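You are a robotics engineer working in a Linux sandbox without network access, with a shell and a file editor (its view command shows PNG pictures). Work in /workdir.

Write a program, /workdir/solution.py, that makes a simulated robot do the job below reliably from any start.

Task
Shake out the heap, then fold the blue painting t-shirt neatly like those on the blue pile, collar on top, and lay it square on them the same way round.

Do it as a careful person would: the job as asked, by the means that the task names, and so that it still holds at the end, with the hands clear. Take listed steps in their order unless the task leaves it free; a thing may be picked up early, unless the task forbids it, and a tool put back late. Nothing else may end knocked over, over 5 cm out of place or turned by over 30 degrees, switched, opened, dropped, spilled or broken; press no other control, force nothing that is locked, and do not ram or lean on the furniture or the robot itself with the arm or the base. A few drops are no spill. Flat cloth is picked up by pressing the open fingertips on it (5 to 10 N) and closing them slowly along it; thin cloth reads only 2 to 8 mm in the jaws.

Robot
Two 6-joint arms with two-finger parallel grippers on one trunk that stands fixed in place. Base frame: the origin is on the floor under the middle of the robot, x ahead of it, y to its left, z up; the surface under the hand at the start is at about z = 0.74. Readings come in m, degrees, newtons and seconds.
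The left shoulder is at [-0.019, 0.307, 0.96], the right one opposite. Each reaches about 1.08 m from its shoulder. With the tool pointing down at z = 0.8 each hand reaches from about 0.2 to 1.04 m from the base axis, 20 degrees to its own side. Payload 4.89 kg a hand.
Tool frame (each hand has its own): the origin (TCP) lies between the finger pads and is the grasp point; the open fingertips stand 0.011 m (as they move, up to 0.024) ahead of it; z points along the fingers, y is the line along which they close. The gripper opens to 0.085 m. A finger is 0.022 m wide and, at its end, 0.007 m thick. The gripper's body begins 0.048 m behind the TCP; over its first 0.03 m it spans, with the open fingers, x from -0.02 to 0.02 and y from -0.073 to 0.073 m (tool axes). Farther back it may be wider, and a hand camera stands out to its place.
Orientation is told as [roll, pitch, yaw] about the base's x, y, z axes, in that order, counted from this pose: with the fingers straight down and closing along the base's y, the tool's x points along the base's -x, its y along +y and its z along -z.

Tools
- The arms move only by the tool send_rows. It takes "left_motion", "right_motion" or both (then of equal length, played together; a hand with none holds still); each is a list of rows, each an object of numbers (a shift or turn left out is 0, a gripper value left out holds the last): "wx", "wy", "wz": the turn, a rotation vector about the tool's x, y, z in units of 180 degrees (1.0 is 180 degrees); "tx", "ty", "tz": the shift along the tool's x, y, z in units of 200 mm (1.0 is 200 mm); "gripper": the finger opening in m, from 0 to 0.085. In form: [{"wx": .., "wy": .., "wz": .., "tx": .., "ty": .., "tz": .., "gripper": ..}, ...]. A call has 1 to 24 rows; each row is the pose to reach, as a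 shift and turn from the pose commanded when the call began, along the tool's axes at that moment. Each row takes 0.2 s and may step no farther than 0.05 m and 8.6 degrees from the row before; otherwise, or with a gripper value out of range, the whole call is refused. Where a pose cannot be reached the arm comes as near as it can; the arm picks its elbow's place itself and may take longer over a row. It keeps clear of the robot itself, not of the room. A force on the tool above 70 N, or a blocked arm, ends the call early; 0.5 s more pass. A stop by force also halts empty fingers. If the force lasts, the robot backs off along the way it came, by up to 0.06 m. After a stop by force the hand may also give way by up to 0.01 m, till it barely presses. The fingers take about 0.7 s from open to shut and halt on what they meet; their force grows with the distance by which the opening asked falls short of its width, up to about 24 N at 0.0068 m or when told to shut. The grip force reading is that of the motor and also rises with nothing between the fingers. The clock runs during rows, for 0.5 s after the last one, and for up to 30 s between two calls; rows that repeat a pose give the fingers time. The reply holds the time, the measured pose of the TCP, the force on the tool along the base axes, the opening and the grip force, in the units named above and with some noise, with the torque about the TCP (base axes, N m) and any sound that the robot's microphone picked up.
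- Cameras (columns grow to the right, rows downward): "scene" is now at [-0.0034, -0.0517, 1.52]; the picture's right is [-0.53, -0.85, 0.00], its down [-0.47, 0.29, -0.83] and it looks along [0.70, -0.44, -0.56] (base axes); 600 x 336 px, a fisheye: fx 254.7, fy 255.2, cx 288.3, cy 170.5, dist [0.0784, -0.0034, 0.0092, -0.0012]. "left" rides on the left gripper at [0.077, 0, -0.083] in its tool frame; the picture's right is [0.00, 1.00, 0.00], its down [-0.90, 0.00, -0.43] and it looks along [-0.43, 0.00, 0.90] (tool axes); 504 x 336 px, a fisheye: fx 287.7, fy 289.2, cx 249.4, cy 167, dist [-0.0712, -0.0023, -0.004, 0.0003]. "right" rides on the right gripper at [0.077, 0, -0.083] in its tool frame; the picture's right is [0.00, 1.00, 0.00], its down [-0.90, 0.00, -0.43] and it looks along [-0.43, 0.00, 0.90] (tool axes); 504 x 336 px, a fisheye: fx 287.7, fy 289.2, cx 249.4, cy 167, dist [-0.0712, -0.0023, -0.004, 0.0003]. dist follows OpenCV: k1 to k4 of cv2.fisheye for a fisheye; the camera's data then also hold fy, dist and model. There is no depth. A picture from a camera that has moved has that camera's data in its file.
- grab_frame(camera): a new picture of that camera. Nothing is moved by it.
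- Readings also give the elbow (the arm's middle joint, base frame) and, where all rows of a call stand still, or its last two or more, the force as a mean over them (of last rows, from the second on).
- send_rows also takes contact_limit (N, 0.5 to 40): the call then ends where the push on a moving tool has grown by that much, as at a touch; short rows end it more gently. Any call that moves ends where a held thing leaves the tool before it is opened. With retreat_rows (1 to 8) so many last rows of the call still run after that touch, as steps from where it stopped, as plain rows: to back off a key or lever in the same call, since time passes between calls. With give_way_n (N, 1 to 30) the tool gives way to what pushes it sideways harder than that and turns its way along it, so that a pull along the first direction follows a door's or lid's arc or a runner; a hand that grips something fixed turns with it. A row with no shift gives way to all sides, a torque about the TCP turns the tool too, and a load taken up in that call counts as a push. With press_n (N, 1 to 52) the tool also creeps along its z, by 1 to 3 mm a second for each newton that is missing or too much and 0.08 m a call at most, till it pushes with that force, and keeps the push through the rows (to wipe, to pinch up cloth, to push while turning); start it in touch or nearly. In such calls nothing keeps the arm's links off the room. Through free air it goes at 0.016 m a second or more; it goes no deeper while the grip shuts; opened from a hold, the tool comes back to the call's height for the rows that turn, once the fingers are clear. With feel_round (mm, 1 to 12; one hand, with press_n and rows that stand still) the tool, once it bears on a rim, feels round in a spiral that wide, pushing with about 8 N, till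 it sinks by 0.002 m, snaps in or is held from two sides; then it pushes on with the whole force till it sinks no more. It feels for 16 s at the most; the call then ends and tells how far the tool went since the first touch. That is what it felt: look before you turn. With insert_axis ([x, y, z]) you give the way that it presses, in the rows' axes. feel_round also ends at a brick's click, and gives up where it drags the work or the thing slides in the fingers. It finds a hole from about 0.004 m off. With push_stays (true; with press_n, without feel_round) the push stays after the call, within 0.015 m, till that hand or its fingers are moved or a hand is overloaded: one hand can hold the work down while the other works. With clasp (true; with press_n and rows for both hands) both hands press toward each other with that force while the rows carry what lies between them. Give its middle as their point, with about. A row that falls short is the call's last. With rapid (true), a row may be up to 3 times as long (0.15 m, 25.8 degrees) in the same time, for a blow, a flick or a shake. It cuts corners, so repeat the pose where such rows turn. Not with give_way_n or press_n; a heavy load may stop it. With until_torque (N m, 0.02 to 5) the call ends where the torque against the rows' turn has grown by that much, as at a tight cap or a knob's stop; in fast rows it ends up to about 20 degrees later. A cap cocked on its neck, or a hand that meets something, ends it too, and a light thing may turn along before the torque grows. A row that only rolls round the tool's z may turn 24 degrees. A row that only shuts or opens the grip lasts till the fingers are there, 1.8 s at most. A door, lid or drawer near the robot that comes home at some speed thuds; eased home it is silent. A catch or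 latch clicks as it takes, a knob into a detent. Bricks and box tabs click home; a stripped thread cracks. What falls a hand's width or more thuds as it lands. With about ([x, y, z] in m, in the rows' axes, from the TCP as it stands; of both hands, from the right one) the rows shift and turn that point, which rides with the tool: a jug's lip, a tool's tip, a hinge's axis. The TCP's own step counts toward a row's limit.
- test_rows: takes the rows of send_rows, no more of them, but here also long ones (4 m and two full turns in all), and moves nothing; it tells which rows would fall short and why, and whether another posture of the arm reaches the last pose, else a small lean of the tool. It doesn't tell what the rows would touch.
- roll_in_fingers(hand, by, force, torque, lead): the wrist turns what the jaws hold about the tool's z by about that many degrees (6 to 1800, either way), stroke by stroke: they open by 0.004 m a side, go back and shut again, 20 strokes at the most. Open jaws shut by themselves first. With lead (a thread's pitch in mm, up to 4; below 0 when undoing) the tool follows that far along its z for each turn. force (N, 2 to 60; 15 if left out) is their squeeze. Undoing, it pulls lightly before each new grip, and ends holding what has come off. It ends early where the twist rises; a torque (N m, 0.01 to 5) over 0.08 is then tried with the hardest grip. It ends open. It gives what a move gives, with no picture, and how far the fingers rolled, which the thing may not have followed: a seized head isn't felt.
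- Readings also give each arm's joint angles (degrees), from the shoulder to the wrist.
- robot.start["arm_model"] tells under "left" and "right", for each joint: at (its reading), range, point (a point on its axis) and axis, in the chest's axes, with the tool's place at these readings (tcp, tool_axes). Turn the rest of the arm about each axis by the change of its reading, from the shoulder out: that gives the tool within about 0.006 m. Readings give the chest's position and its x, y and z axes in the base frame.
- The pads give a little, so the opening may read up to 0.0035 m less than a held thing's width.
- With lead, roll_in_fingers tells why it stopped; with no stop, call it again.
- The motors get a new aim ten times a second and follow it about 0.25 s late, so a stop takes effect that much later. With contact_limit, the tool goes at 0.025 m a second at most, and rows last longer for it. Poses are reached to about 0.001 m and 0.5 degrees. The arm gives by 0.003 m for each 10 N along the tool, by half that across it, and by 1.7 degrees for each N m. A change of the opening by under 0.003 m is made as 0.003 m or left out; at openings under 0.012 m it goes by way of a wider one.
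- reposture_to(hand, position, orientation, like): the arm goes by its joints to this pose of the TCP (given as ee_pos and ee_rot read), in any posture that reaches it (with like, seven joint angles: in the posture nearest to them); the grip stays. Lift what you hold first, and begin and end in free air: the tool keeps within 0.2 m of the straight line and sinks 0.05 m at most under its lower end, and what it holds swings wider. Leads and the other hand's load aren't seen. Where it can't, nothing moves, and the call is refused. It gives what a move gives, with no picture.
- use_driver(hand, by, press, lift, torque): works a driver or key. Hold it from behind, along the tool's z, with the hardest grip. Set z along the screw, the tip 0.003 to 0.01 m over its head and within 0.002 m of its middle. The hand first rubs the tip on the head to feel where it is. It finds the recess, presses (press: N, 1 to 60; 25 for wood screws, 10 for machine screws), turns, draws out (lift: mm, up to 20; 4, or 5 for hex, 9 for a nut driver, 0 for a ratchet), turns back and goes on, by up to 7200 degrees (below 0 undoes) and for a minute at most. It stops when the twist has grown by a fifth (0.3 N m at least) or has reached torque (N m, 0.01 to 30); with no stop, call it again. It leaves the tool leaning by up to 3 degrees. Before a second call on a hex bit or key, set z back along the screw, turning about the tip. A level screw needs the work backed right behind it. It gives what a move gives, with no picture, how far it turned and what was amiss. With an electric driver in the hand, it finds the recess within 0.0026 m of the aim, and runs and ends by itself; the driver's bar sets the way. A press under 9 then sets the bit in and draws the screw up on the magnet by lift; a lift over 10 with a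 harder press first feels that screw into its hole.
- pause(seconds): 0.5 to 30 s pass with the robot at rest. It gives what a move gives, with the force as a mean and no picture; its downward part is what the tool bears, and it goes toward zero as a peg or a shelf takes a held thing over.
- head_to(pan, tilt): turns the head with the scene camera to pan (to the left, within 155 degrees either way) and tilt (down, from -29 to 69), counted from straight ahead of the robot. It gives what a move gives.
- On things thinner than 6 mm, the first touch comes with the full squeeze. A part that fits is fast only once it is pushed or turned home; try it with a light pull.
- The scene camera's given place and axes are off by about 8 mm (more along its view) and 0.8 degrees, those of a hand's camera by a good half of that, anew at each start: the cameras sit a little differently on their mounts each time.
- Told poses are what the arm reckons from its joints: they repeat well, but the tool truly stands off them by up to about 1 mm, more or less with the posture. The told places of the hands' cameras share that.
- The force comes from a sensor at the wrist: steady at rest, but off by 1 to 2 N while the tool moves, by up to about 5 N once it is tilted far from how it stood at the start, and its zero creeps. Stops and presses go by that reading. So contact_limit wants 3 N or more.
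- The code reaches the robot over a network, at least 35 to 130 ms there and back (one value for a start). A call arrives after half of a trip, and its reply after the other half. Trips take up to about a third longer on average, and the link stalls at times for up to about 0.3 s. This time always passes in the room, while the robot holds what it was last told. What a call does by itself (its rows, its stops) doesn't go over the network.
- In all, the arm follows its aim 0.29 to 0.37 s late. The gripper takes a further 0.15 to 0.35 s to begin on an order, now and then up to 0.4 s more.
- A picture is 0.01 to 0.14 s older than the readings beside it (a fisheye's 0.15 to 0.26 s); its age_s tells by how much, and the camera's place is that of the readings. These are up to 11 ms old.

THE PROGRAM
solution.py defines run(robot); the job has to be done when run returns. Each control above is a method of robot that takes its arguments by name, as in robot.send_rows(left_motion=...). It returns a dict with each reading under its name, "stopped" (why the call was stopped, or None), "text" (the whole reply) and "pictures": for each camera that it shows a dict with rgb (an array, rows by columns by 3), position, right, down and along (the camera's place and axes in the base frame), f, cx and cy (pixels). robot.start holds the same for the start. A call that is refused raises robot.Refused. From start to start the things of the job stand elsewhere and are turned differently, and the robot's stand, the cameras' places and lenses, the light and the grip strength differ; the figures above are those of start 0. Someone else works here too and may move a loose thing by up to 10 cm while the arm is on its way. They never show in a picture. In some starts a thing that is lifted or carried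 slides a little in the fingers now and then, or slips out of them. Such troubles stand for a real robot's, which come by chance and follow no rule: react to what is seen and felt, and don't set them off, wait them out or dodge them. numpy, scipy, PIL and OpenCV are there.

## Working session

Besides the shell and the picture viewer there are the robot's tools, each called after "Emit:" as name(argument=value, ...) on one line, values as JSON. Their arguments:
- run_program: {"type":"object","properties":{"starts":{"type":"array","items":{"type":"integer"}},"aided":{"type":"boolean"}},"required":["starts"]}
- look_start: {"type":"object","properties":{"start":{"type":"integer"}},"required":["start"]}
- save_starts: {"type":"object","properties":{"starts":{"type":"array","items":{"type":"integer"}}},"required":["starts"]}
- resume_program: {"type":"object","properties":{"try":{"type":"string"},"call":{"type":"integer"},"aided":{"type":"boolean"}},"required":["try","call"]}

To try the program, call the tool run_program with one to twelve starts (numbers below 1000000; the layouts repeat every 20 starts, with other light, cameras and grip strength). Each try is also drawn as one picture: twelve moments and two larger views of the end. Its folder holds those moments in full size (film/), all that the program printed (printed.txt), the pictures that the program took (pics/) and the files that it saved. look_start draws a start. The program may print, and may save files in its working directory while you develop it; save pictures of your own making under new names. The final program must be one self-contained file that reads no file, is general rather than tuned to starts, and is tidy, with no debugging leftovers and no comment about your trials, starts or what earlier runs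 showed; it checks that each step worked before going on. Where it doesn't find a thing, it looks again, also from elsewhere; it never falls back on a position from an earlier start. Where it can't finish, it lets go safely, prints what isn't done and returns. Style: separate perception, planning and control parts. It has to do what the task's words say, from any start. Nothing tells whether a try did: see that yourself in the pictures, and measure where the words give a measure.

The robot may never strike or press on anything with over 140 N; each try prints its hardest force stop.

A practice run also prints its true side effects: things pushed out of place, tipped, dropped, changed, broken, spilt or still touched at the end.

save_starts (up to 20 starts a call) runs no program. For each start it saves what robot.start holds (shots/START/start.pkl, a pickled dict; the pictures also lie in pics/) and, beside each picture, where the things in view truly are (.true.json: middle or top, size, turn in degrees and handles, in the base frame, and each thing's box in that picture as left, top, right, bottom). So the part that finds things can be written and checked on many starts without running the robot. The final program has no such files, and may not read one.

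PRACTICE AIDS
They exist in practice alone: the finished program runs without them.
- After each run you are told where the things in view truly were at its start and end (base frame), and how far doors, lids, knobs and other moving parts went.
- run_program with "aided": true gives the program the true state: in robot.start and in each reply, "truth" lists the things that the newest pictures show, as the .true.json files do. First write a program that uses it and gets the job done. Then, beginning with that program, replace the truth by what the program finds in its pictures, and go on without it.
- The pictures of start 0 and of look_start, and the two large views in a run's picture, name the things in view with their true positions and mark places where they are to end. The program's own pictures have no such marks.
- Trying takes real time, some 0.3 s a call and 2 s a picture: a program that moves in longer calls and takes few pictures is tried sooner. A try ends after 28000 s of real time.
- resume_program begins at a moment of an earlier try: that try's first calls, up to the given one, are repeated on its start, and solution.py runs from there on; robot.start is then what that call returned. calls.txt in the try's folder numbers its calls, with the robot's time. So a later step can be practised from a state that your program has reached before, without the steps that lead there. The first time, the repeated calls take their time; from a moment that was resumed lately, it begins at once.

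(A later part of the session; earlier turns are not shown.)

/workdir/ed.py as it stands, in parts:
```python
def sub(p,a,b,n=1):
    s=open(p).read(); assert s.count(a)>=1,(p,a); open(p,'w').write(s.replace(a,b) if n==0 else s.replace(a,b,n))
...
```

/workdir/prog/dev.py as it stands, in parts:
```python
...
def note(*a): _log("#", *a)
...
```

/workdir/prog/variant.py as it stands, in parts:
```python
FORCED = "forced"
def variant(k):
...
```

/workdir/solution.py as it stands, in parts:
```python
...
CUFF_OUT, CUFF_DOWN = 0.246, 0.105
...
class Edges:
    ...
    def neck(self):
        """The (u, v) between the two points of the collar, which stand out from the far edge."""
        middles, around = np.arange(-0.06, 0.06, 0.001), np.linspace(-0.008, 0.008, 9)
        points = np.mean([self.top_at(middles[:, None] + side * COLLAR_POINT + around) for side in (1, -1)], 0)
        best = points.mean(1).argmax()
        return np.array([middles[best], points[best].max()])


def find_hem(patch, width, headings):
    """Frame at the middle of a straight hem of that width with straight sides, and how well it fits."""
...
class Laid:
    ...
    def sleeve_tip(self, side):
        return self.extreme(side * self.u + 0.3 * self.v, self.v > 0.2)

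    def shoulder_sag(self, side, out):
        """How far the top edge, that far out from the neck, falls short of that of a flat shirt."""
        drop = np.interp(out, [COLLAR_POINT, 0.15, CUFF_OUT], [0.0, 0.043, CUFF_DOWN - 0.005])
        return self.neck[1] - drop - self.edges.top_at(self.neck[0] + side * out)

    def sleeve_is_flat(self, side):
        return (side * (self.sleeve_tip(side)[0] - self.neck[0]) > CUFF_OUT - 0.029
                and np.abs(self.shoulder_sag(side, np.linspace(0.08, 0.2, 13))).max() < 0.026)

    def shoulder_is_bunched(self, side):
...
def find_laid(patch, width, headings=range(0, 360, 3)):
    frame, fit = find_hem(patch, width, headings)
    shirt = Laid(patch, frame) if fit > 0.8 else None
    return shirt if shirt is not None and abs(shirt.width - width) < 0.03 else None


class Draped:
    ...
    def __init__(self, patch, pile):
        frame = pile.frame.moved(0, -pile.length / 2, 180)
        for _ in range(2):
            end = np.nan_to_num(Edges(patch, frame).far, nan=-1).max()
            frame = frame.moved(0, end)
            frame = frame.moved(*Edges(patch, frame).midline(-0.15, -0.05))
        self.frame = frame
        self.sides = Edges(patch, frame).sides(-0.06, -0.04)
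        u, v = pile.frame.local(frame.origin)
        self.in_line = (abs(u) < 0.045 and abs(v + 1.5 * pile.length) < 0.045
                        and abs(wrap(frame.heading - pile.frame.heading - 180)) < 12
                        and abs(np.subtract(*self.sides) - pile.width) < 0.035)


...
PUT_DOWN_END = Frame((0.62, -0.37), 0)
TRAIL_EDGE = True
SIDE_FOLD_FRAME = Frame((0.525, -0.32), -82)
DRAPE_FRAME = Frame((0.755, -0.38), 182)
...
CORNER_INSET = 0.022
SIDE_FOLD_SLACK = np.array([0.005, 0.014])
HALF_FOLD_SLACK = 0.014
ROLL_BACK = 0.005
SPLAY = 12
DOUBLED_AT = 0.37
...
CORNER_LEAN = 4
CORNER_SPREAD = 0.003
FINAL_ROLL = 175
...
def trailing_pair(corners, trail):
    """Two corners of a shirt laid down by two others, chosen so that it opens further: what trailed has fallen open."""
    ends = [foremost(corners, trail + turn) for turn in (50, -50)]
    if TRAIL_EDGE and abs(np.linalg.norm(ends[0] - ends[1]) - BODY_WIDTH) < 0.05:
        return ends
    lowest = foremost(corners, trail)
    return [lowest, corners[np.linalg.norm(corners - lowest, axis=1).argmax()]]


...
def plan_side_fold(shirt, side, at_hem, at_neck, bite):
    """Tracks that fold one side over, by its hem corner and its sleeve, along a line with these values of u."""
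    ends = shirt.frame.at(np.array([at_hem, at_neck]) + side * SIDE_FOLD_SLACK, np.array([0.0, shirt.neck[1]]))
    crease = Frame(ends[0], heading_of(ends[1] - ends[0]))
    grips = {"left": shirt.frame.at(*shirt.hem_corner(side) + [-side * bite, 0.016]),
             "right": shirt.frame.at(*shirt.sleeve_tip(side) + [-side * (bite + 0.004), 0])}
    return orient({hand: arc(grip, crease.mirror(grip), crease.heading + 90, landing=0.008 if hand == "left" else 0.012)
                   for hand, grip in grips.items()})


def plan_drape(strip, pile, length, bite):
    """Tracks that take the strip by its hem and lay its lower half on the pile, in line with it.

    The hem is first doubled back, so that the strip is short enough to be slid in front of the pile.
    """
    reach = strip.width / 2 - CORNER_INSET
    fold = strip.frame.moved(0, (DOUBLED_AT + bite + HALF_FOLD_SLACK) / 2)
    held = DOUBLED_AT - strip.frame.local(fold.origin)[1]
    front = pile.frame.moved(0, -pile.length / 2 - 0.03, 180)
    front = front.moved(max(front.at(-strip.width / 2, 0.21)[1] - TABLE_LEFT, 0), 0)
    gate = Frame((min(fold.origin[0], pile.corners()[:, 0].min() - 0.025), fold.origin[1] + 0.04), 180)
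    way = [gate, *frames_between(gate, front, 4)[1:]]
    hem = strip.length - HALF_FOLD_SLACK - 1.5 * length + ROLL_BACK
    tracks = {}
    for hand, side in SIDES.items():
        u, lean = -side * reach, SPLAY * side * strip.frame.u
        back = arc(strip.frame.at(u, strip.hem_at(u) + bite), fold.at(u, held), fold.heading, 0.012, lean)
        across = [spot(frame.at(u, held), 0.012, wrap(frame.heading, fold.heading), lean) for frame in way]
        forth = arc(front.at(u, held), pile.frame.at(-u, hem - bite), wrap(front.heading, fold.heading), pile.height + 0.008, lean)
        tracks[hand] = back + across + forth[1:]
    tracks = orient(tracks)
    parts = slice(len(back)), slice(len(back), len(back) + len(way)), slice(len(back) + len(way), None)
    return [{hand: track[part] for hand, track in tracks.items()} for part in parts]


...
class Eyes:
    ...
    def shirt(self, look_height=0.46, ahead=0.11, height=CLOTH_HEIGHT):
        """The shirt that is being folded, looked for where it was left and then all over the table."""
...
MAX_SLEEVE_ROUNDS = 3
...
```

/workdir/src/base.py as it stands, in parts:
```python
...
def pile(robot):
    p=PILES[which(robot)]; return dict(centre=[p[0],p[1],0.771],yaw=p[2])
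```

```bash
cd /workdir && cat prog/3_control.py
```

```text
# ------------------------------------------------------------------- control

OPEN = 0.085
PARKED = {"left": spot((0.42, 0.34), 0.33, 90), "right": spot((0.5, -0.62), 0.36, 90)}
PINCH_FORCE = 6
SLIDE_FORCE = 5
SHOVE_FORCE = 7
FEEL_FORCE = 7
PILE_GIVE = 0.004
EMPTY_GAP = 0.0006
FIRM_GAP = 0.0014
CLEAR_OF_SHELF = 0.7


class Hands:
    """Moves the two hands from spot to spot and works their fingers."""

    def __init__(self, robot):
        self.robot = robot
        self.reading = robot.start
        self.holding = set()

    def pose(self, hand):
        turn = Rotation.from_euler("xyz", self.reading[f"{hand}_ee_rot"], degrees=True)
        return np.array(self.reading[f"{hand}_ee_pos"]), turn.as_matrix() @ POINTING_DOWN

    def spot(self, hand):
        return spot_at(hand, *self.pose(hand))

    def grips_cloth(self, hand):
        return self.reading[f"{hand}_finger_gap"] >= EMPTY_GAP

    def send(self, rows, **options):
        self.reading = self.robot.send_rows(**{f"{hand}_motion": motion for hand, motion in rows.items()}, **options)
        if self.reading["stopped"]:
            raise Setback(self.reading["stopped"])
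        if any("out of reach" in name for name in self.reading):
            raise Setback("a hand fell short of its aim")
        if not all(map(self.grips_cloth, self.holding)):
            raise Setback("the cloth is not in the fingers")

    def row(self, hand, pose):
        position, axes = self.pose(hand)
        shift = axes.T @ (pose[0] - position) / 0.2
        turn = Rotation.from_matrix(axes.T @ pose[1]).as_rotvec() / np.pi
        return dict(zip(("tx", "ty", "tz", "wx", "wy", "wz"), map(float, [*shift, *turn])))

    def go(self, tracks, gap=None, rest=0, rapid=False, **options):
        """Takes the hands along their tracks in step, and keeps them at the end for some rows."""
        limits = np.array([0.115, 21] if rapid else [0.04, 7.2])
        last = {hand: self.spot(hand) for hand in tracks}
        poses = {hand: [self.pose(hand)] for hand in tracks}
        for stop in zip(*tracks.values()):
            stop = dict(zip(tracks, stop))
            count = max(steps_between(poses[hand][-1], tool_pose(hand, stop[hand]), *limits) for hand in tracks)
            for share in np.linspace(0, 1, count + 1)[1:]:
                goals = {hand: tool_pose(hand, last[hand] + share * (stop[hand] - last[hand])) for hand in tracks}
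                parts = max(steps_between(poses[hand][-1], goals[hand], *1.1 * limits) for hand in tracks)
                for hand in tracks:
                    poses[hand] += poses_between(poses[hand][-1], goals[hand], parts)
            last = stop
        poses = {hand: way[1:] + way[-1:] * rest for hand, way in poses.items()}
        fingers = {} if gap is None else {"gripper": gap}
        for first in range(0, len(next(iter(poses.values()))), 24):
            self.send({hand: [{**self.row(hand, pose), **fingers} for pose in way[first:first + 24]]
                       for hand, way in poses.items()}, rapid=rapid, **options)

    def move(self, spots, **options):
        self.go({hand: [spot] for hand, spot in spots.items()}, **options)

    def touch_down(self, spots, gap, clearance=0.06):
        self.move({hand: raised(spot, clearance) for hand, spot in spots.items()}, gap=gap, rapid=True)
        self.go({hand: [raised(spot, 0.012), spot] for hand, spot in spots.items()})

    def draw_back(self, hands, distance=0.05):
        """Takes the hands off the cloth along their fingers."""
        spots = {}
        for hand in hands:
            position, axes = self.pose(hand)
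            spots[hand] = spot_at(hand, position - distance * axes[:, 2], axes)
        self.move(spots)

    def pinch(self, spots, width=0.03, clearance=0.06):
        """Presses the open fingertips on the cloth and closes them along it."""
        self.touch_down(spots, width, clearance)
        self.holding |= set(spots)
        self.send({hand: [{"gripper": width}] * 2 + [{"gripper": 0.0}] for hand in spots}, press_n=PINCH_FORCE)
        if any(self.reading[f"{hand}_finger_gap"] < FIRM_GAP for hand in spots):
            raise Setback("the fingers have too little of the cloth")

    def gather(self, tracks, width):
        """Pins the cloth with the inner fingers and sweeps its edges up against them with the outer ones."""
        self.touch_down({hand: track[0] for hand, track in tracks.items()}, width)
        self.holding |= set(tracks)
        shares = np.r_[np.zeros(4), np.linspace(0, 1, 6), np.ones(3)]
        rows = {}
        for hand, track in tracks.items():
            position, axes = self.pose(hand)
            shift = np.append(track[1][:2] - track[0][:2], 0)
            rows[hand] = [{**self.row(hand, (position + moved * shift, axes)), "gripper": float(width * (1 - shut))}
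                          for moved, shut in zip(shares, shares[1:])]
        self.send(rows, press_n=PINCH_FORCE)

    def release(self, width=0.03):
        hands, self.holding = self.holding, set()
        if hands:
            self.send({hand: [{"gripper": width}] for hand in hands})
            self.draw_back(hands)

    def carry(self, tracks, **options):
        """Pinches the cloth at the start of the tracks and lets it go at their end."""
        self.pinch({hand: track[0] for hand, track in tracks.items()}, **options)
        self.go({hand: track[1:] for hand, track in tracks.items()})
        self.release()

    def slide(self, tracks):
        """Presses the fingertips on the cloth and takes it along."""
        self.touch_down({hand: track[0] for hand, track in tracks.items()}, 0.012)
        self.go({hand: [track[0], track[0], *track] for hand, track in tracks.items()}, press_n=SLIDE_FORCE)
        self.draw_back(tracks)

    def bear_down(self, hands, force):
        """Lets the hands sink till they press on what lies under them, and tells the heights of the fingertips."""
        for _ in range(5):
            self.send({hand: [{"tz": 0.0}] * 6 for hand in hands}, press_n=force)
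            if all(self.reading[f"{hand}_wrist_force"][2] > force / 2 for hand in hands):
                return {hand: self.spot(hand)[2] for hand in hands}
        raise Setback("the fingertips meet nothing")

    def shove(self, tracks):
        """Presses what the fingers hold on the cloth under it, and takes both along."""
        heights = self.bear_down(tracks, SHOVE_FORCE)
        self.go({hand: [raised(spot, heights[hand] - spot[2]) for spot in track] for hand, track in tracks.items()})

    def feel_height(self, hand, place, at_most):
        self.touch_down({hand: spot(place, at_most, 90)}, 0.012, 0.03)
        height = self.bear_down([hand], FEEL_FORCE)[hand]
        self.draw_back([hand])
        return height + PILE_GIVE

    def tension(self, line):
        """How hard the hands are drawn toward each other along a heading."""
        return np.subtract(self.reading["right_mean force"], self.reading["left_mean force"])[:2] @ unit(line) / 2

    def shake(self, spots):
        self.go({hand: [spot, *[raised(spot, 0.07), spot] * 3] for hand, spot in spots.items()}, rest=3, rapid=True)


def steps_between(start, end, step, turn):
    angle = np.degrees(Rotation.from_matrix(start[1].T @ end[1]).magnitude())
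    return 1 + int(max(np.linalg.norm(end[0] - start[0]) / step, angle / turn))


def poses_between(start, end, count):
    turn = Rotation.from_matrix(start[1].T @ end[1]).as_rotvec()
    return [(start[0] + share * (end[0] - start[0]), start[1] @ Rotation.from_rotvec(share * turn).as_matrix())
            for share in np.linspace(0, 1, count + 1)[1:]]


class Eyes:
    """Looks at the table with the right hand's camera."""

    def __init__(self, robot, hands):
        self.robot, self.hands = robot, hands
        self.mount = np.zeros(6)
        self.pile = self.pile_seen_by = None
        self.shirt_place = None

    def picture(self, place, height, ahead=0.08, aside=0.0, yaw=0.0):
        """A picture with a place that far ahead of the fingertips and to their left."""
        viewpoint = spot(Frame(place, yaw).at(-aside, -ahead), height, yaw + 90)
        self.hands.move({"left": PARKED["left"], "right": viewpoint}, gap=OPEN, rest=2, rapid=True)
        return self.robot.grab_frame(camera="right")["pictures"]["right"]

    def camera(self, *view, **options):
        return Camera(self.picture(*view, **options), self.mount)

    def over_pile(self, place, height):
        return self.camera(place, height, max(0.03, place[0] - CLEAR_OF_SHELF))

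    def survey(self):
        """Finds the pile and the heap, and corrects the camera's mount with views of the pile's print."""
        for place in ((0.53, -0.25), (0.66, -0.1), (0.66, -0.45), (0.5, 0.0)):
            patches = find_patches(self.camera(place, 0.46), 0.03)
            printed = max(patches, key=lambda patch: patch.printed.sum(), default=None)
            if printed is None or printed.printed.sum() < 100:
                continue
            mark = CHART[printed.printed].mean(0)
            height = self.hands.feel_height("right", mark + 0.02 * unit(heading_of(printed.centre - mark)), 0.065)
            views = ((0.24, 0.0, 0.0, 0), (0.44, 0.18, 0.15, 0), (0.44, 0.04, -0.2, 0),
                     (0.28, 0.06, 0.0, 65), (0.2, 0.08, 0.06, -55))
            mount = calibrate([self.picture(mark, *view) for view in views], mark, height)
            if mount is not None:
                self.mount = mount
                others = [patch.centre for patch in patches if patch is not printed]
                self.shirt_place = others[0] if others else WORK_PLACE
                self.find_pile(printed.centre, height)
                return
        raise Setback("the pile of folded shirts is not to be seen")

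    def find_pile(self, place, height):
        for look_height in (0.24, 0.32, 0.42):
            patches = find_patches(self.over_pile(place, look_height), height)
            if patches:
                patch = min(patches, key=lambda patch: np.linalg.norm(patch.centre - place))
                place = patch.centre
                if patch.whole and patch.printed.sum() > 100:
                    pile = measure_folded(patch, heading_of(patch.centre - CHART[patch.printed].mean(0)), height)
                    if pile.fill > 0.85:
                        self.pile, self.pile_seen_by = pile, patch.camera
                        return
        raise Setback("the pile of folded shirts is not to be seen")

    def shirt(self, look_height=0.46, ahead=0.11, height=CLOTH_HEIGHT):
        """The shirt that is being folded, looked for where it was left and then all over the table."""
        place, patch = self.shirt_place, None
        search = [np.array([0.62, y]) for y in (-0.45, -0.1, -0.7)]
        for _ in range(6):
            camera = self.camera(np.clip(place, [0.33 + ahead, -0.8], [0.75, 0.05]), look_height, ahead)
            patches = find_patches(camera, height, self.pile.silhouette(camera))
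            look_height, ahead = 0.52, 0.11
            if patches:
                patch, place = patches[0], patches[0].centre
                if patch.whole:
                    break
            elif search:
                place = search.pop(0)
        if patch is None:
            raise Lost("the shirt is not to be seen")
        self.shirt_place = patch.centre
        return patch
```

```bash
cd /workdir && cat prog/4_job.py; cat prog/dev.py prog/variant.py build.sh ed.py
```

```text
# ------------------------------------------------------------------- the job

TAUT = 1.2
MAX_SPAN = 0.56
HEAP_DROP = 0.3
UNFOLDED_SPAN = 0.42
ROUNDED_EDGES = np.array([0.008, 0.014])
CORNER_BITE = 0.014
DRAPE_BITE = 0.003
MAX_SHAKES = 4
MAX_SLEEVE_ROUNDS = 3
PATIENCE = 4
LAST_RESTART = 900
TIME_LIMIT = 1400


class Job:
    """Each step looks first, checks what the step before has done, and tells which step comes next."""

    def __init__(self, robot):
        self.hands = Hands(robot)
        self.eyes = Eyes(robot, self.hands)
        self.misses = self.shakes = self.sleeve_rounds = 0
        self.state = "heaped"
        self.loose_end = None
        self.collar_heading = 0.0
        self.body_width = BODY_WIDTH

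    def do(self):
        step = self.survey
        while step is not None:
            if self.hands.reading["time_s"] > TIME_LIMIT or self.misses > 2 * PATIENCE:
                raise Lost("the shirt is not folded and stacked")
            try:
                step = step()
                self.misses = 0
            except Setback as setback:
                print("Trying again:", setback)
                self.misses += 1
                self.put_down()
                if self.misses == PATIENCE and self.eyes.pile is not None:
                    step = self.start_over("that step does not come off")

    @property
    def bite(self):
        """How far in from an edge to pinch: farther after a miss."""
        return EDGE_BITE + 0.005 * (self.misses % PATIENCE)

    @property
    def size(self):
        return [self.eyes.pile.width, self.eyes.pile.length] + ROUNDED_EDGES

    def survey(self):
        self.eyes.survey()
        return self.open_out

    def open_out(self):
        """Shakes the shirt out by two corners, then by its hem, till it lies open and face down."""
        patch = self.eyes.shirt()
        shirt = find_laid(patch, BODY_WIDTH)
        note("open", self.state, shirt and (shirt.width, shirt.length, shirt.face_up, shirt.lies_open))
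        if self.state == "shaken" and shirt is not None and shirt.lies_open and not shirt.face_up:
            if self.slide(shirt, SIDE_FOLD_FRAME):
                return self.fold_near_side
        try:
            if shirt is not None and self.shakes <= MAX_SHAKES and self.misses < PATIENCE:
                self.shake_out(plan_hem_hold(shirt, self.bite + 0.008))
            else:
                self.untangle(patch)
        except OutOfReach as corner:
            self.hands.carry(plan_fetch(corner.place))
        return self.open_out

    def untangle(self, patch):
        """Shakes a crumpled shirt by two corners, or by one where two would hold its folds shut."""
        corners = corners_of(patch, self.eyes.pile)
        pair = farthest_pair(corners)
        note("span of shirt", np.linalg.norm(pair[0] - pair[1]))
        tangled = self.state == "folded" or self.shakes >= MAX_SHAKES or np.linalg.norm(pair[0] - pair[1]) < UNFOLDED_SPAN
        if tangled and self.state != "heaped" or self.misses >= PATIENCE:
            end = pair[0] if self.loose_end is None else foremost(corners, self.loose_end)
            self.dangle(inside(patch, end, self.bite + 0.006), 0.002)
            return
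        if self.state == "shaken" and self.loose_end is not None:
            pair = trailing_pair(corners, self.loose_end)
        grips = [inside(patch, corner, self.bite + 0.01) for corner in pair]
        if self.state == "heaped":
            self.shake_out(Hold(grips, HEAP_DROP, LAY_ENDS["any"]))
        else:
            self.shake_out(Hold(grips, FULL_LENGTH + 0.01, LAY_ENDS["away"]))

    def dangle(self, grip, height):
        """Lifts the shirt by one point, shakes its folds out and lays it down in a line."""
        hands = self.hands
        lift, stroke = plan_dangle(grip, height)
        hands.pinch({"right": lift["right"][0]}, clearance=0.1)
        hands.go(lift, rest=2)
        hands.shake({"right": lift["right"][-1]})
        hands.go(stroke)
        hands.release()
        self.state, self.loose_end, self.shakes = "dangled", DANGLE_END.heading + 180, 0
        self.eyes.shirt_place = DANGLE_END.at(0, -0.24)

    def shake_out(self, hold):
        """Lifts the shirt with both hands, draws it taut, shakes it and lays it out on the table."""
        hands, span = self.hands, max(hold.span - 0.04, 0.2)
        hands.pinch(hold.pinch, clearance=0.13)
        hands.go(hold.lift(span), rest=4)
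        hands.move(hold.aloft(span), rest=3)
        slack, tension = hands.tension(hold.line), 0.0
        while span < MAX_SPAN and tension < TAUT:
            span += 0.025
            hands.move(hold.aloft(span), rest=3)
            tension = hands.tension(hold.line) - slack
            note("span", span, tension)
        span -= np.clip(0.008 * (tension - TAUT), 0, 0.02)
        hands.shake(hold.aloft(span))
        hands.go(hold.stroke(span))
        hands.release()
        self.state, self.loose_end = "shaken", hold.end.heading + 180
        self.shakes, self.sleeve_rounds = self.shakes + 1, 0
        self.eyes.shirt_place = hold.middle_when_laid(span)

    def slide(self, shirt, goal):
        tracks = plan_slide(shirt, goal, self.eyes.pile)
        if tracks is not None:
            self.hands.slide(tracks)
            self.eyes.shirt_place = goal.at(0, FULL_LENGTH / 2)
            self.collar_heading = self.loose_end = goal.heading
        return tracks is not None

    def flat_shirt(self, width):
        """The shirt, if it lies face down at full length and is about that wide."""
        shirt = find_laid(self.eyes.shirt(), width, self.collar_heading + np.arange(-81, 82, 3))
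        note("laid", shirt and (1, shirt.frame.origin, shirt.frame.heading, shirt.width, shirt.length))
        if shirt is None or shirt.face_up or shirt.length < FULL_LENGTH - 0.06:
            return None
        return shirt

    def start_over(self, reason):
        print("Starting over:", reason)
        self.state, self.shakes = "folded", 0
        return self.open_out

    def spread_sleeves(self, shirt, sides):
        """Frees the cuffs of rolled sleeves and draws them out flat."""
        self.sleeve_rounds += 1
        rolled = [side for side in sides if not shirt.shoulder_is_bunched(side)]
        for side in rolled:
            self.hands.carry(plan_sleeve_lift(shirt, side, self.bite + 0.003), clearance=0.08)
        if rolled:
            shirt = Laid(self.eyes.shirt(), shirt.frame)
        for side in sides:
            self.hands.carry(plan_sleeve_pull(shirt, side, self.bite + 0.006), clearance=0.08)

    def fold_near_side(self):
        shirt = self.flat_shirt(BODY_WIDTH)
        if shirt is None:
            return self.fold_far_side if self.state == "folded" else self.open_out
        if not shirt.lies_at(SIDE_FOLD_FRAME):
            return self.open_out
        note("sleeves", [(shirt.sleeve_tip(side) - shirt.neck, shirt.sleeve_is_flat(side)) for side in (-1, 1)], shirt.neck)
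        rumpled = [side for side in (-1, 1) if not shirt.sleeve_is_flat(side)]
        if rumpled and self.sleeve_rounds < MAX_SLEEVE_ROUNDS:
            self.spread_sleeves(shirt, rumpled)
            return self.fold_near_side
        if rumpled or abs(shirt.neck[0]) > 0.022:
            return self.start_over("the shoulders do not lie flat")
        self.state, self.body_width = "folded", shirt.width
        half = self.size[0] / 2
        self.hands.carry(plan_side_fold(shirt, -1, -half, shirt.neck[0] - half, self.bite))
        return self.fold_far_side

    def fold_far_side(self):
        """Makes the strip as wide as the pile, and keeps the collar in its middle as far as that allows."""
        width = self.size[0]
        shirt = self.flat_shirt((self.body_width + width) / 2)
        if shirt is None:
            return self.drape
        crease = shirt.crease(-1)
        note("crease", crease, shirt.neck)
        if crease is None or abs(shirt.neck[0] - crease[1] - width / 2) > 0.026:
            return self.start_over("the first side is not folded straight")
        at_neck = np.clip(2 * shirt.neck[0] - crease[1], crease[1] + width - 0.008, crease[1] + width + 0.008)
        self.hands.carry(plan_side_fold(shirt, 1, crease[0] + width, at_neck, self.bite))
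        return self.drape

    def drape(self):
        """Turns the strip to where both hands reach all of it, and lays its lower half on the pile."""
        hands, eyes = self.hands, self.eyes
        strip = self.flat_shirt(self.size[0])
        if strip is None or not strip.is_neat_strip():
            return self.start_over("the sides are not folded straight")
        if not strip.lies_at(DRAPE_FRAME):
            if not self.slide(strip, DRAPE_FRAME):
                return self.start_over("the hem is out of reach")
            eyes.find_pile(eyes.pile.frame.origin, eyes.pile.height)
            note("pile", eyes.pile.frame.origin, eyes.pile.frame.heading, eyes.pile.width, eyes.pile.length, eyes.pile.height)
            return self.drape
        back, across, forth = plan_drape(strip, eyes.pile, self.size[1], self.bite + DRAPE_BITE)
        hands.pinch({hand: track[0] for hand, track in back.items()})
        hands.go({hand: track[1:] for hand, track in back.items()})
        eyes.shirt_place = eyes.pile.frame.at(0, -0.2)
        hands.shove(across)
        hands.go(forth)
        hands.release()
        self.loose_end = eyes.pile.frame.heading + 180
        return self.fold_onto_pile

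    def fold_onto_pile(self):
        hands, eyes = self.hands, self.eyes
        top = Draped(eyes.shirt(0.34, 0.03, 0.008), eyes.pile)
        note("draped", eyes.pile.frame.local(top.frame.origin), wrap(top.frame.heading - eyes.pile.frame.heading - 180), top.sides)
        if not top.in_line:
            return self.start_over("the strip does not lie in line with the pile")
        tracks = plan_last_fold(top, eyes.pile, self.size[1], self.bite + CORNER_BITE)
        hands.gather(tracks, CORNER_JAWS)
        self.state = "stacked"
        try:
            hands.go({hand: track[2:] for hand, track in tracks.items()})
            hands.release()
        except Setback:
            self.put_down()
        return self.inspect if self.state == "stacked" else self.open_out

    def inspect(self):
        eyes, pile = self.eyes, self.eyes.pile
        faults = ", ".join(faults_on_pile(eyes.pile_seen_by, pile, eyes.over_pile(pile.frame.origin, 0.28))) or FORCED
        if not faults:
            return None
        if self.hands.reading["time_s"] > LAST_RESTART:
            raise Lost(f"the shirt is folded, but {faults}")
        self.start_over(faults)
        return self.take_off

    def take_off(self):
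        """Lifts the shirt off the pile again, unless enough of it lies on the table to take it by."""
        pile = self.eyes.pile
        camera = self.eyes.over_pile(pile.frame.origin, 0.34)
        if self.misses < 3 and not find_patches(camera, CLOTH_HEIGHT, pile.silhouette(camera)):
            self.dangle(pile.frame.at(0, 0.065 - 0.04 * self.misses), pile.height + PACKAGE_THICKNESS / 2)
        return self.open_out

    def put_down(self):
        """Lets go of the shirt; if it is held high, it is first laid in the middle of the table."""
        hands = self.hands
        spots = {hand: hands.spot(hand) for hand in HANDS if hand in hands.holding and hands.grips_cloth(hand)}
        hands.holding = set()
        with suppress(Setback):
            if any(at[2] > 0.22 for at in spots.values()):
                hands.move({hand: spots.get(hand, PARKED[hand]) for hand in HANDS}, rapid=True)
                shift = PUT_DOWN_END.origin - next(iter(spots.values()))[:2]
                hands.go({hand: [spot(at[:2] + shift - short * PUT_DOWN_END.v, height, at[3] + 90)
                                 for short, height in ((0.16, max(at[2], 0.4)), (0.0, 0.04))] for hand, at in spots.items()})
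                self.state, self.loose_end, self.eyes.shirt_place = "folded", PUT_DOWN_END.heading + 180, WORK_PLACE
        with suppress(Setback):
            hands.holding = set(HANDS)
            hands.release()


def run(robot):
    job = Job(robot)
    try:
        job.do()
    except (Lost, robot.Refused) as trouble:
        job.put_down()
        print("Not done:", trouble)



# ---- development harness
import time as _time, pickle as _pickle
_T0 = _time.time()
def _fmt(a):
    if isinstance(a, (float, np.floating)): return f"{a:.4f}"
    if isinstance(a, (tuple, list, np.ndarray)): return "[" + " ".join(_fmt(x) for x in a) + "]"
    return str(a)
def _log(*a):
    with open("log.txt", "a") as f: f.write(" ".join(_fmt(x) for x in a) + "\n")
def note(*a): _log("#", *a)
def print(*a): _log("# PRINT", *a)
STARTS=[[0.4205, -0.5288, 1.0613], [0.4528, -0.5085, 1.055], [0.3382, -0.4999, 1.0824], [0.4233, -0.6439, 1.0675], [0.506, -0.5686, 1.0777], [0.4202, -0.5981, 1.0645], [0.5199, -0.5713, 1.0413], [0.5004, -0.6189, 1.1113], [0.4502, -0.6249, 1.0178], [0.4454, -0.5945, 1.0321], [0.3625, -0.5436, 1.07], [0.369, -0.5216, 1.0715], [0.4022, -0.4545, 1.034], [0.473, -0.5247, 1.0318], [0.3393, -0.5174, 1.0256], [0.4059, -0.5656, 1.063], [0.4299, -0.5626, 1.0106], [0.3663, -0.5486, 1.0808], [0.4152, -0.5858, 1.0324], [0.4141, -0.4803, 1.0353]]
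LIMIT = 520
class _Done(BaseException): pass
class _Proxy:
    def __init__(s, r): s.r = r; s.start = r.start; s.Refused = r.Refused; s.n = 0; s.calls = 0
    def _truth(s, rep):
        if "truth" in rep:
            T = rep["truth"]; T = T["things"] if isinstance(T, dict) else T
            for t in T:
                if "painting" in t["name"]: _log("   truth", t["own_corners"], "neck", t["neck"], "open", t["lies_open"], "top", t["top_z"], "c", t["centre"])
    def send_rows(s, **k):
        s.calls += 1
        rep = s.r.send_rows(**k)
        n = len(k.get("left_motion") or k.get("right_motion"))
        import sys; f = sys._getframe(1); names = []
        while f and f.f_code.co_name != "do": names.append(f.f_code.co_name); f = f.f_back
        _log(f"[{rep['time_s']:.1f}s/{_time.time()-_T0:.0f}] c{s.calls}", "/".join(names[::-1][:-1][:5]), n, "stop:", rep["stopped"], *[f"{h[0]}: {rep[h+'_ee_pos']} {rep[h+'_ee_rot']} F{rep[h+'_wrist_force']} g{rep[h+'_finger_gap']} {rep[h+'_gripper_force']}" for h in HANDS if h + "_motion" in k])
        ex = {a: v for a, v in rep.items() if not (a in ("stopped", "text", "pictures", "truth", "time_s", "chest position", "chest axes", "head pan, tilt") or "joints allow" in a or a.split("_", 1)[-1] in ("ee_pos", "ee_rot", "wrist_force", "moment", "finger_gap", "gripper_force", "elbow", "joint angles", "mean force"))}
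        if ex: _log("   EXTRA", ex)
        if "release" in names and "draw_back" in names: s._truth(rep)
        if rep["time_s"] > LIMIT: raise _Done()
        return rep
    def grab_frame(s, **k):
        s.calls += 1
        rep = s.r.grab_frame(**k); s.n += 1
        _pickle.dump(rep, open(f"snap_{s.n:02d}.pkl", "wb")); _log(f"   snap {s.n} c{s.calls}"); s._truth(rep)
        return rep
    def __getattr__(s, a): return getattr(s.r, a)
_run = run
def run(robot):
    k = int(np.argmin(np.linalg.norm(np.array(STARTS) - robot.start["right_ee_pos"], axis=1)))
    note("layout", k)
    variant(k)
    try: _run(_Proxy(robot))
    except _Done: note("time limit")
    except Exception:
        import traceback; note("CRASH", traceback.format_exc())
FORCED = "forced"
def variant(k):
    global CORNER_SPREAD, DRAPE_BITE, TRAIL_EDGE, UNFOLDED_SPAN
    if k % 2: CORNER_SPREAD = 0.009
    if k % 4 in (0, 1): DRAPE_BITE = 0.009
    if k % 3 == 0: TRAIL_EDGE = False
    near = Job.fold_near_side; dangle = Job.dangle; done = []
    def fold_near_side(self):
        if done: raise _Done()
        return near(self)
    def dangle2(self, grip, height):
        if height > 0.02: done.append(1)
        return dangle(self, grip, height)
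    Job.fold_near_side = fold_near_side; Job.dangle = dangle2
#!/bin/sh
cd /workdir
if [ "$1" = final ]; then cat prog/[0-4]_*.py > solution.py; else cat prog/[0-4]_*.py prog/dev.py prog/variant.py > solution.py; fi
python -m py_compile solution.py && wc -l solution.py
def sub(p,a,b,n=1):
    s=open(p).read(); assert s.count(a)>=1,(p,a); open(p,'w').write(s.replace(a,b) if n==0 else s.replace(a,b,n))
def between(p,a,b,new):
    s=open(p).read(); i=s.index(a); j=s.index(b,i) if b else len(s); open(p,'w').write(s[:i]+new+s[j:])
H,P,L,C,J=[f'/workdir/prog/{n}.py' for n in ('0_head','1_perception','2_planning','3_control','4_job')]
```

```bash
cd /workdir && mkdir -p old/prog_019 && cp prog/*.py old/prog_019/ && cat > e20.py <<'EOF'
from ed import *
sub(L,"TRAIL_EDGE = True\n","")
sub(L,"if TRAIL_EDGE and abs(","if abs(")
sub(L,"SIDE_FOLD_SLACK = np.array([0.005, 0.014])","SIDE_FOLD_SLACK = {-1: np.array([0.011, 0.02]), 1: np.array([0.005, 0.014])}")
sub(L,"side * SIDE_FOLD_SLACK,","side * SIDE_FOLD_SLACK[side],")
sub(L,"HALF_FOLD_SLACK = 0.014\n","HALF_FOLD_SLACK = 0.014\nLAST_FOLD_SLACK = 0.02\n")
sub(L,"hem = strip.length - HALF_FOLD_SLACK - 1.5 * length + ROLL_BACK","hem = strip.length - LAST_FOLD_SLACK - 1.5 * length")
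sub(L,"CORNER_SPREAD = 0.003","CORNER_SPREAD = 0.006")
sub(J,"DRAPE_BITE = 0.003","DRAPE_BITE = 0.008")
sub(P,"abs(v + 1.5 * pile.length) < 0.045","abs(v + 1.5 * pile.length + 0.02) < 0.045")
sub(P,"""    frame, fit = find_hem(patch, width, headings)
""","""    frame, fit = max((find_hem(patch, width + more, headings) for more in (0, -0.015, 0.015)), key=lambda hem: hem[1])
""")
sub(P,"""    def sleeve_is_flat(self, side):
        return (side * (self.sleeve_tip(side)[0] - self.neck[0]) > CUFF_OUT - 0.029
                and np.abs(self.shoulder_sag(side, np.linspace(0.08, 0.2, 13))).max() < 0.026)
""","""    def sleeve_is_flat(self, side, tucked):
        \"\"\"Whether a sleeve lies out flat, with its cuff turned in by no more than that.\"\"\"
        reach = CUFF_OUT - tucked
        return (side * (self.sleeve_tip(side)[0] - self.neck[0]) > reach
                and np.abs(self.shoulder_sag(side, np.linspace(0.08, reach - 0.018, 13))).max() < 0.026)
""")
sub(J,"""        note("sleeves", [(shirt.sleeve_tip(side) - shirt.neck, shirt.sleeve_is_flat(side)) for side in (-1, 1)], shirt.neck)
        rumpled = [side for side in (-1, 1) if not shirt.sleeve_is_flat(side)]
""","""        rumpled = [side for side in (-1, 1) if not shirt.sleeve_is_flat(side, CUFF_TUCK[self.sleeve_rounds])]
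        note("sleeves", [shirt.sleeve_tip(side) - shirt.neck for side in (-1, 1)], rumpled, shirt.neck)
""")
sub(J,"if rumpled and self.sleeve_rounds < MAX_SLEEVE_ROUNDS:","if rumpled and self.sleeve_rounds < len(CUFF_TUCK) - 1:")
sub(J,"MAX_SLEEVE_ROUNDS = 3\n","CUFF_TUCK = (0.029, 0.046, 0.046, 0.05)\n")
sub(J," or FORCED\n","\n")
EOF
python e20.py && cat > build.sh <<'EOF'
#!/bin/sh
cd /workdir
if [ "$1" = final ]; then cat prog/[0-4]_*.py | grep -v '^ *note(' | python -c "import sys; sys.stdout.write(sys.stdin.read().rstrip('\n')+'\n')" > solution.py; else cat prog/[0-4]_*.py prog/dev.py prog/variant.py > solution.py; fi
python -m py_compile solution.py && wc -l solution.py
EOF
cat ev.py; cat dg.sh; cat pv.py; cat m2.py; ls runs | tail -14; ls runs/019_start101
```

```text
"""ev.py RUN : true package vs pile at last snap of aided runs"""
import sys,glob,pickle,numpy as np
def unit(h): return np.array([np.cos(np.radians(h)),np.sin(np.radians(h))])
def report(sh,pile):
    h=pile['yaw']+90; v=unit(h); u=unit(h+90); c=np.array(pile['centre'][:2])
    C=np.array(sh['corners'])[:,:2]-c; U,V=C@u,C@v
    e=C[1]-C[0]; e2=C[2]-C[1]
    if abs(e@v)<abs(e2@v): e,e2=e2,e
    ang=(np.degrees(np.arctan2(e@u,e@v))+90)%180-90
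    o=np.argsort(U); l,r=U[o[2:]].mean(),U[o[:2]].mean(); o=np.argsort(V); f,n=V[o[2:]].mean(),V[o[:2]].mean()
    W,L=pile['size'][:2]; N=np.array(sh['neck'][:2])-c
    return f"size {np.linalg.norm(e2):.3f}x{np.linalg.norm(e):.3f} ang {ang:+.1f} out L{l-W/2:+.3f} R{-r-W/2:+.3f} F{f-L/2:+.3f} N{-n-L/2:+.3f} neck u{N@u:+.3f} v{N@v:+.3f} top {sh['top_z']:.3f} open {sh['lies_open']}"
ALL=[]
if __name__=='__main__':
  for d in sorted(glob.glob(f'runs/{sys.argv[1]}_start*'),key=lambda d:int(d.split('start')[1])):
    n=0; ns=[]
    for l in open(d+'/log.txt'):
        if l.startswith('   snap'): n=int(l.split()[1])
        if l.startswith('# print score'): ns.append(n)
    if not ns: continue
    T=pickle.load(open(d+f'/snap_{ns[-1]:02d}.pkl','rb')).get('truth'); ALL.append(d.split('start')[1]+f':{ns[-1]}')
    if T is None: continue
    T=T['things'] if isinstance(T,dict) else T
    sh=[t for t in T if 'painting' in t['name']]; P=sorted([t for t in T if 'folded' in t['name']],key=lambda t:-t['centre'][2])
    if sh and P: print(d.split('_')[1],report(sh[0],P[0]), 'pile2', np.round(np.array(P[-1]['centre'][:2])-P[0]['centre'][:2],3), P[-1]['yaw']-P[0]['yaw'])
  import os; os.system(f'python ov.py 6 0.001 0.31 0.80 {sys.argv[1]} '+' '.join(ALL))
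python dig.py "$@" | sed -E 's/\{laid 1 ([-.0-9 ]+)\}/{L \1}/g; s/\{pile[^}]*\}//g; s/\{print score[^}]*\}//; s/span of shirt/d/g; s/open_out/oo/g; s/fold_//g; s/shake_out/SH/g; s/([0-9]{2})\.[0-9]{3}/\1/g; s/survey@2 //; s/\{open heaped None\} //'
"""load the program and replay its calibration for a run"""
import pickle,glob,numpy as np,os,re
src=''.join(open(f).read() for f in sorted(glob.glob('/workdir/prog/[0-4]_*.py')))
G={'note':lambda *a:None}; exec(compile(src,'sol','exec'),G); globals().update({k:v for k,v in G.items() if not k.startswith('__')})
def snap(run,k,n):
    fs=sorted(glob.glob(f'/workdir/runs/{run}_start{k}/snap_*.pkl')); return pickle.load(open(fs[n-1 if n>0 else n],'rb'))
def pic(run,k,n): return snap(run,k,n)['pictures']['right']
_m={}
def setup(run,k,h=0.041):
    if (run,k) not in _m:
        P=max(find_patches(Camera(pic(run,k,1)),0.03),key=lambda p:p.printed.sum()); mark=CHART[P.printed].mean(0)
        mount=calibrate([pic(run,k,n) for n in range(2,7)],mark,h)
        for n in (7,8):
            p=min(find_patches(Camera(pic(run,k,n),mount),h),key=lambda p:np.linalg.norm(p.centre-P.centre))
            if p.whole: break
        _m[run,k]=mount,measure_folded(p,heading_of(p.centre-CHART[p.printed].mean(0)),h),p.camera
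    return _m[run,k]
def patch(run,k,n,h=0.004):
    mount,pile,_=setup(run,k); c=Camera(pic(run,k,n),mount); return find_patches(c,h,pile.silhouette(c))[0]
def truth(run,k,n,name='painting'):
    T=snap(run,k,n)['truth']; T=T['things'] if isinstance(T,dict) else T
    return [t for t in T if name in t['name']]
import mock, numpy as np, sys, json, glob, types
G=mock.load(); globals().update({k:v for k,v in G.items() if not k.startswith('_') and k!='print'})
class M(mock.Mock):
    taut=0.43
    def rep(s):
        r=super().rep(); 
        pl,pr=np.array(r['left_ee_pos']),np.array(r['right_ee_pos']); d=pl-pr; n=np.linalg.norm(d)
        r['right_mean force']=list(d/n*max(0,(n-s.taut)*100)); r['left_mean force']=[-v for v in r['right_mean force']]; r['stopped']=None; r['left_wrist_force']=r['right_wrist_force']=[0,0,7]
        return r
def laid(frame,width,length,face_up=False):
    L=types.SimpleNamespace(frame=frame,width=width,length=length,face_up=face_up)
    L.hem_corner=lambda side: np.array([side*width/2,0.0]); L.hem_at=lambda u:0
    L.sleeve_tip=lambda side: np.array([side*(width/2+0.092),0.325]); L.edges=types.SimpleNamespace(top_at=lambda u:0.385); L.neck=np.array([0,0.43])
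    u,v=frame.local(CHART); L.patch=types.SimpleNamespace(mask=(abs(u)<width/2)&(v>0)&(v<length))
    return L
def step(name,f):
    t=R.t
    try: f()
    except (Setback,mock.Refused) as e: print('   !!',name,repr(e))
    print('  ',name,round(R.t-t,1),end='')
def piles():
    for k in range(20):
        T=[t for f in glob.glob(f'/workdir/shots/{k}/pics/*.true.json') for t in json.load(open(f))['things'] if 'folded' in t['name']]
        if T: p=max(T,key=lambda t:t['centre'][2]); yield k,Folded(Frame(p['centre'][:2],p['yaw']+90),0.176,0.208,0.041,1)
def look(fr): E.picture(fr.at(0,0.21),0.46,0.11)
if __name__=='__main__':
    R=M(0); J=Job(R); H=J.hands; E=J.eyes; E.pile=dict(piles())[18]
    for taut in (0.39,0.43,0.48):
        R.taut=taut; E.picture((0.59,-0.38),0.46,0.11)
        step(f'shake {taut}',lambda:J.shake_out(Hold([np.array([0.545,-0.29]),np.array([0.648,-0.47])],0.3,LAY_ENDS['any'])))
    for taut in (0.25,0.45,0.55):
        R.taut=taut; E.picture((0.59,-0.38),0.46,0.11)
        step(f'again {taut}',lambda:J.shake_out(Hold([np.array([0.4,-0.3]),np.array([0.42,-0.55])],0.44,LAY_ENDS['away'])))
    for g in ((0.36,-0.4),(0.58,-0.76),(0.5,-0.84),(0.38,0.05),(0.8,-0.3)):
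        E.picture((0.59,-0.38),0.46,0.11); step(f'dangle {g}',lambda:J.dangle(np.array(g),0.002))
    for taut in (0.46,0.52):
        R.taut=taut; E.picture((0.5,-0.57),0.46,0.11)
        step(f'diag {taut}',lambda:J.shake_out(Hold([np.array([0.5,-0.34]),np.array([0.5,-0.8])],0.44,LAY_ENDS['away'])))
    for g in (((0.75,-0.3),(0.47,-0.67)),((0.48,-0.43),(0.77,-0.78)),((0.55,-0.37),(0.47,-0.66)),((0.36,-0.3),(0.36,-0.6))):
        R.taut=0.45; E.picture((0.59,-0.5),0.46,0.11)
        try: step(f'trail {g}',lambda:J.shake_out(Hold(list(np.array(g)),0.44,LAY_ENDS['away'])))
        except OutOfReach as e: print('OOR',e.place)
    for hs in (('left',),('right',),HANDS):
        h=Hold([np.array([0.5,-0.34]),np.array([0.5,-0.8])],0.44,LAY_ENDS['away']); H.pinch(h.pinch); H.go(h.lift(0.45)); H.holding=set(hs); step(f'put {hs}',J.put_down)
    step('fetch',lambda:H.carry(plan_fetch(np.array([0.8,-0.6]))))
    R.taut=0.285
    for up in (False,True):
        fr=Frame((0.43,-0.51),0); look(fr)
        step(f'hem {up}',lambda:J.shake_out(plan_hem_hold(laid(fr,0.315,0.29,up),0.016)))
        fr=Frame(LAY_ENDS['away' if up else 'toward'].origin+[0.01,-0.145],LAY_ENDS['away' if up else 'toward'].heading+180); look(fr)
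        step('slide',lambda:J.slide(laid(fr,0.315,0.43),SIDE_FOLD_FRAME)); look(fr)
        step(f'hem again',lambda:J.shake_out(plan_hem_hold(laid(fr,0.315,0.43,False),0.016)))
    look(SIDE_FOLD_FRAME)
    for side in (-1,1): step('sleeve',lambda:H.carry(plan_sleeve_lift(laid(SIDE_FOLD_FRAME,0.315,0.43),side,0.008),clearance=0.08))
    for side in (-1,1):
        s=laid(SIDE_FOLD_FRAME,0.315,0.43); s.sleeve_tip=lambda side: np.array([side*0.18,0.32]); s.patch.mask=np.linalg.norm(CHART-SIDE_FOLD_FRAME.at(0,0.32),axis=-1)<0.18
        step('pull',lambda:H.carry(plan_sleeve_pull(s,side,0.014),clearance=0.08))
    look(SIDE_FOLD_FRAME)
    step('side1',lambda:H.carry(plan_side_fold(laid(SIDE_FOLD_FRAME,0.315,0.43),-1,-0.092,-0.092,0.008))); look(SIDE_FOLD_FRAME)
    step('side2',lambda:H.carry(plan_side_fold(laid(SIDE_FOLD_FRAME,0.315,0.43),1,0.092,0.092,0.008))); look(SIDE_FOLD_FRAME)
    step('slide',lambda:J.slide(laid(SIDE_FOLD_FRAME,0.184,0.43),DRAPE_FRAME)); look(DRAPE_FRAME)
    for k,pile in piles():
        print(k,pile.frame.origin,pile.frame.heading)
        look(DRAPE_FRAME)
        def drape():
            back,across,forth=plan_drape(laid(DRAPE_FRAME,0.184,0.43),pile,0.221,0.017)
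            H.pinch({h:t[0] for h,t in back.items()}); H.go({h:t[1:] for h,t in back.items()}); H.shove(across); H.go(forth); H.release()
        step('drape',drape); E.picture(pile.frame.at(0,-0.2),0.34,0.03)
        def last():
            top=types.SimpleNamespace(frame=pile.frame.moved(0,-0.33,180),sides=(0.09,-0.09))
            tr=plan_last_fold(top,pile,0.221,0.022); H.gather(tr,CORNER_JAWS); H.go({h:t[2:] for h,t in tr.items()}); H.release()
        step('last',last); E.picture(pile.frame.origin,0.28,max(0.03,pile.frame.origin[0]-0.7)); step('off',lambda:J.dangle(pile.frame.at(0,0.065),0.054))
018_start8
018_start9
019_start101
019_start102
019_start104
019_start105
019_start108
019_start110
019_start111
019_start112
019_start113
019_start114
019_start118
019_start119
calls.txt
film
film.png
log.txt
pics
printed.txt
snap_01.pkl
snap_02.pkl
snap_03.pkl
snap_04.pkl
snap_05.pkl
snap_06.pkl
snap_07.pkl
snap_08.pkl
snap_09.pkl
snap_10.pkl
snap_11.pkl
snap_12.pkl
snap_13.pkl
snap_14.pkl
snap_15.pkl
snap_16.pkl
snap_17.pkl
snap_18.pkl
snap_19.pkl
snap_20.pkl
snap_21.pkl
snap_22.pkl
snap_23.pkl
snap_24.pkl
snap_25.pkl
snap_26.pkl
snap_27.pkl
snap_28.pkl
snap_29.pkl
snap_30.pkl
snap_31.pkl
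snap_32.pkl
snap_33.pkl
snap_34.pkl
snap_35.pkl
snap_36.pkl
solution.py
```

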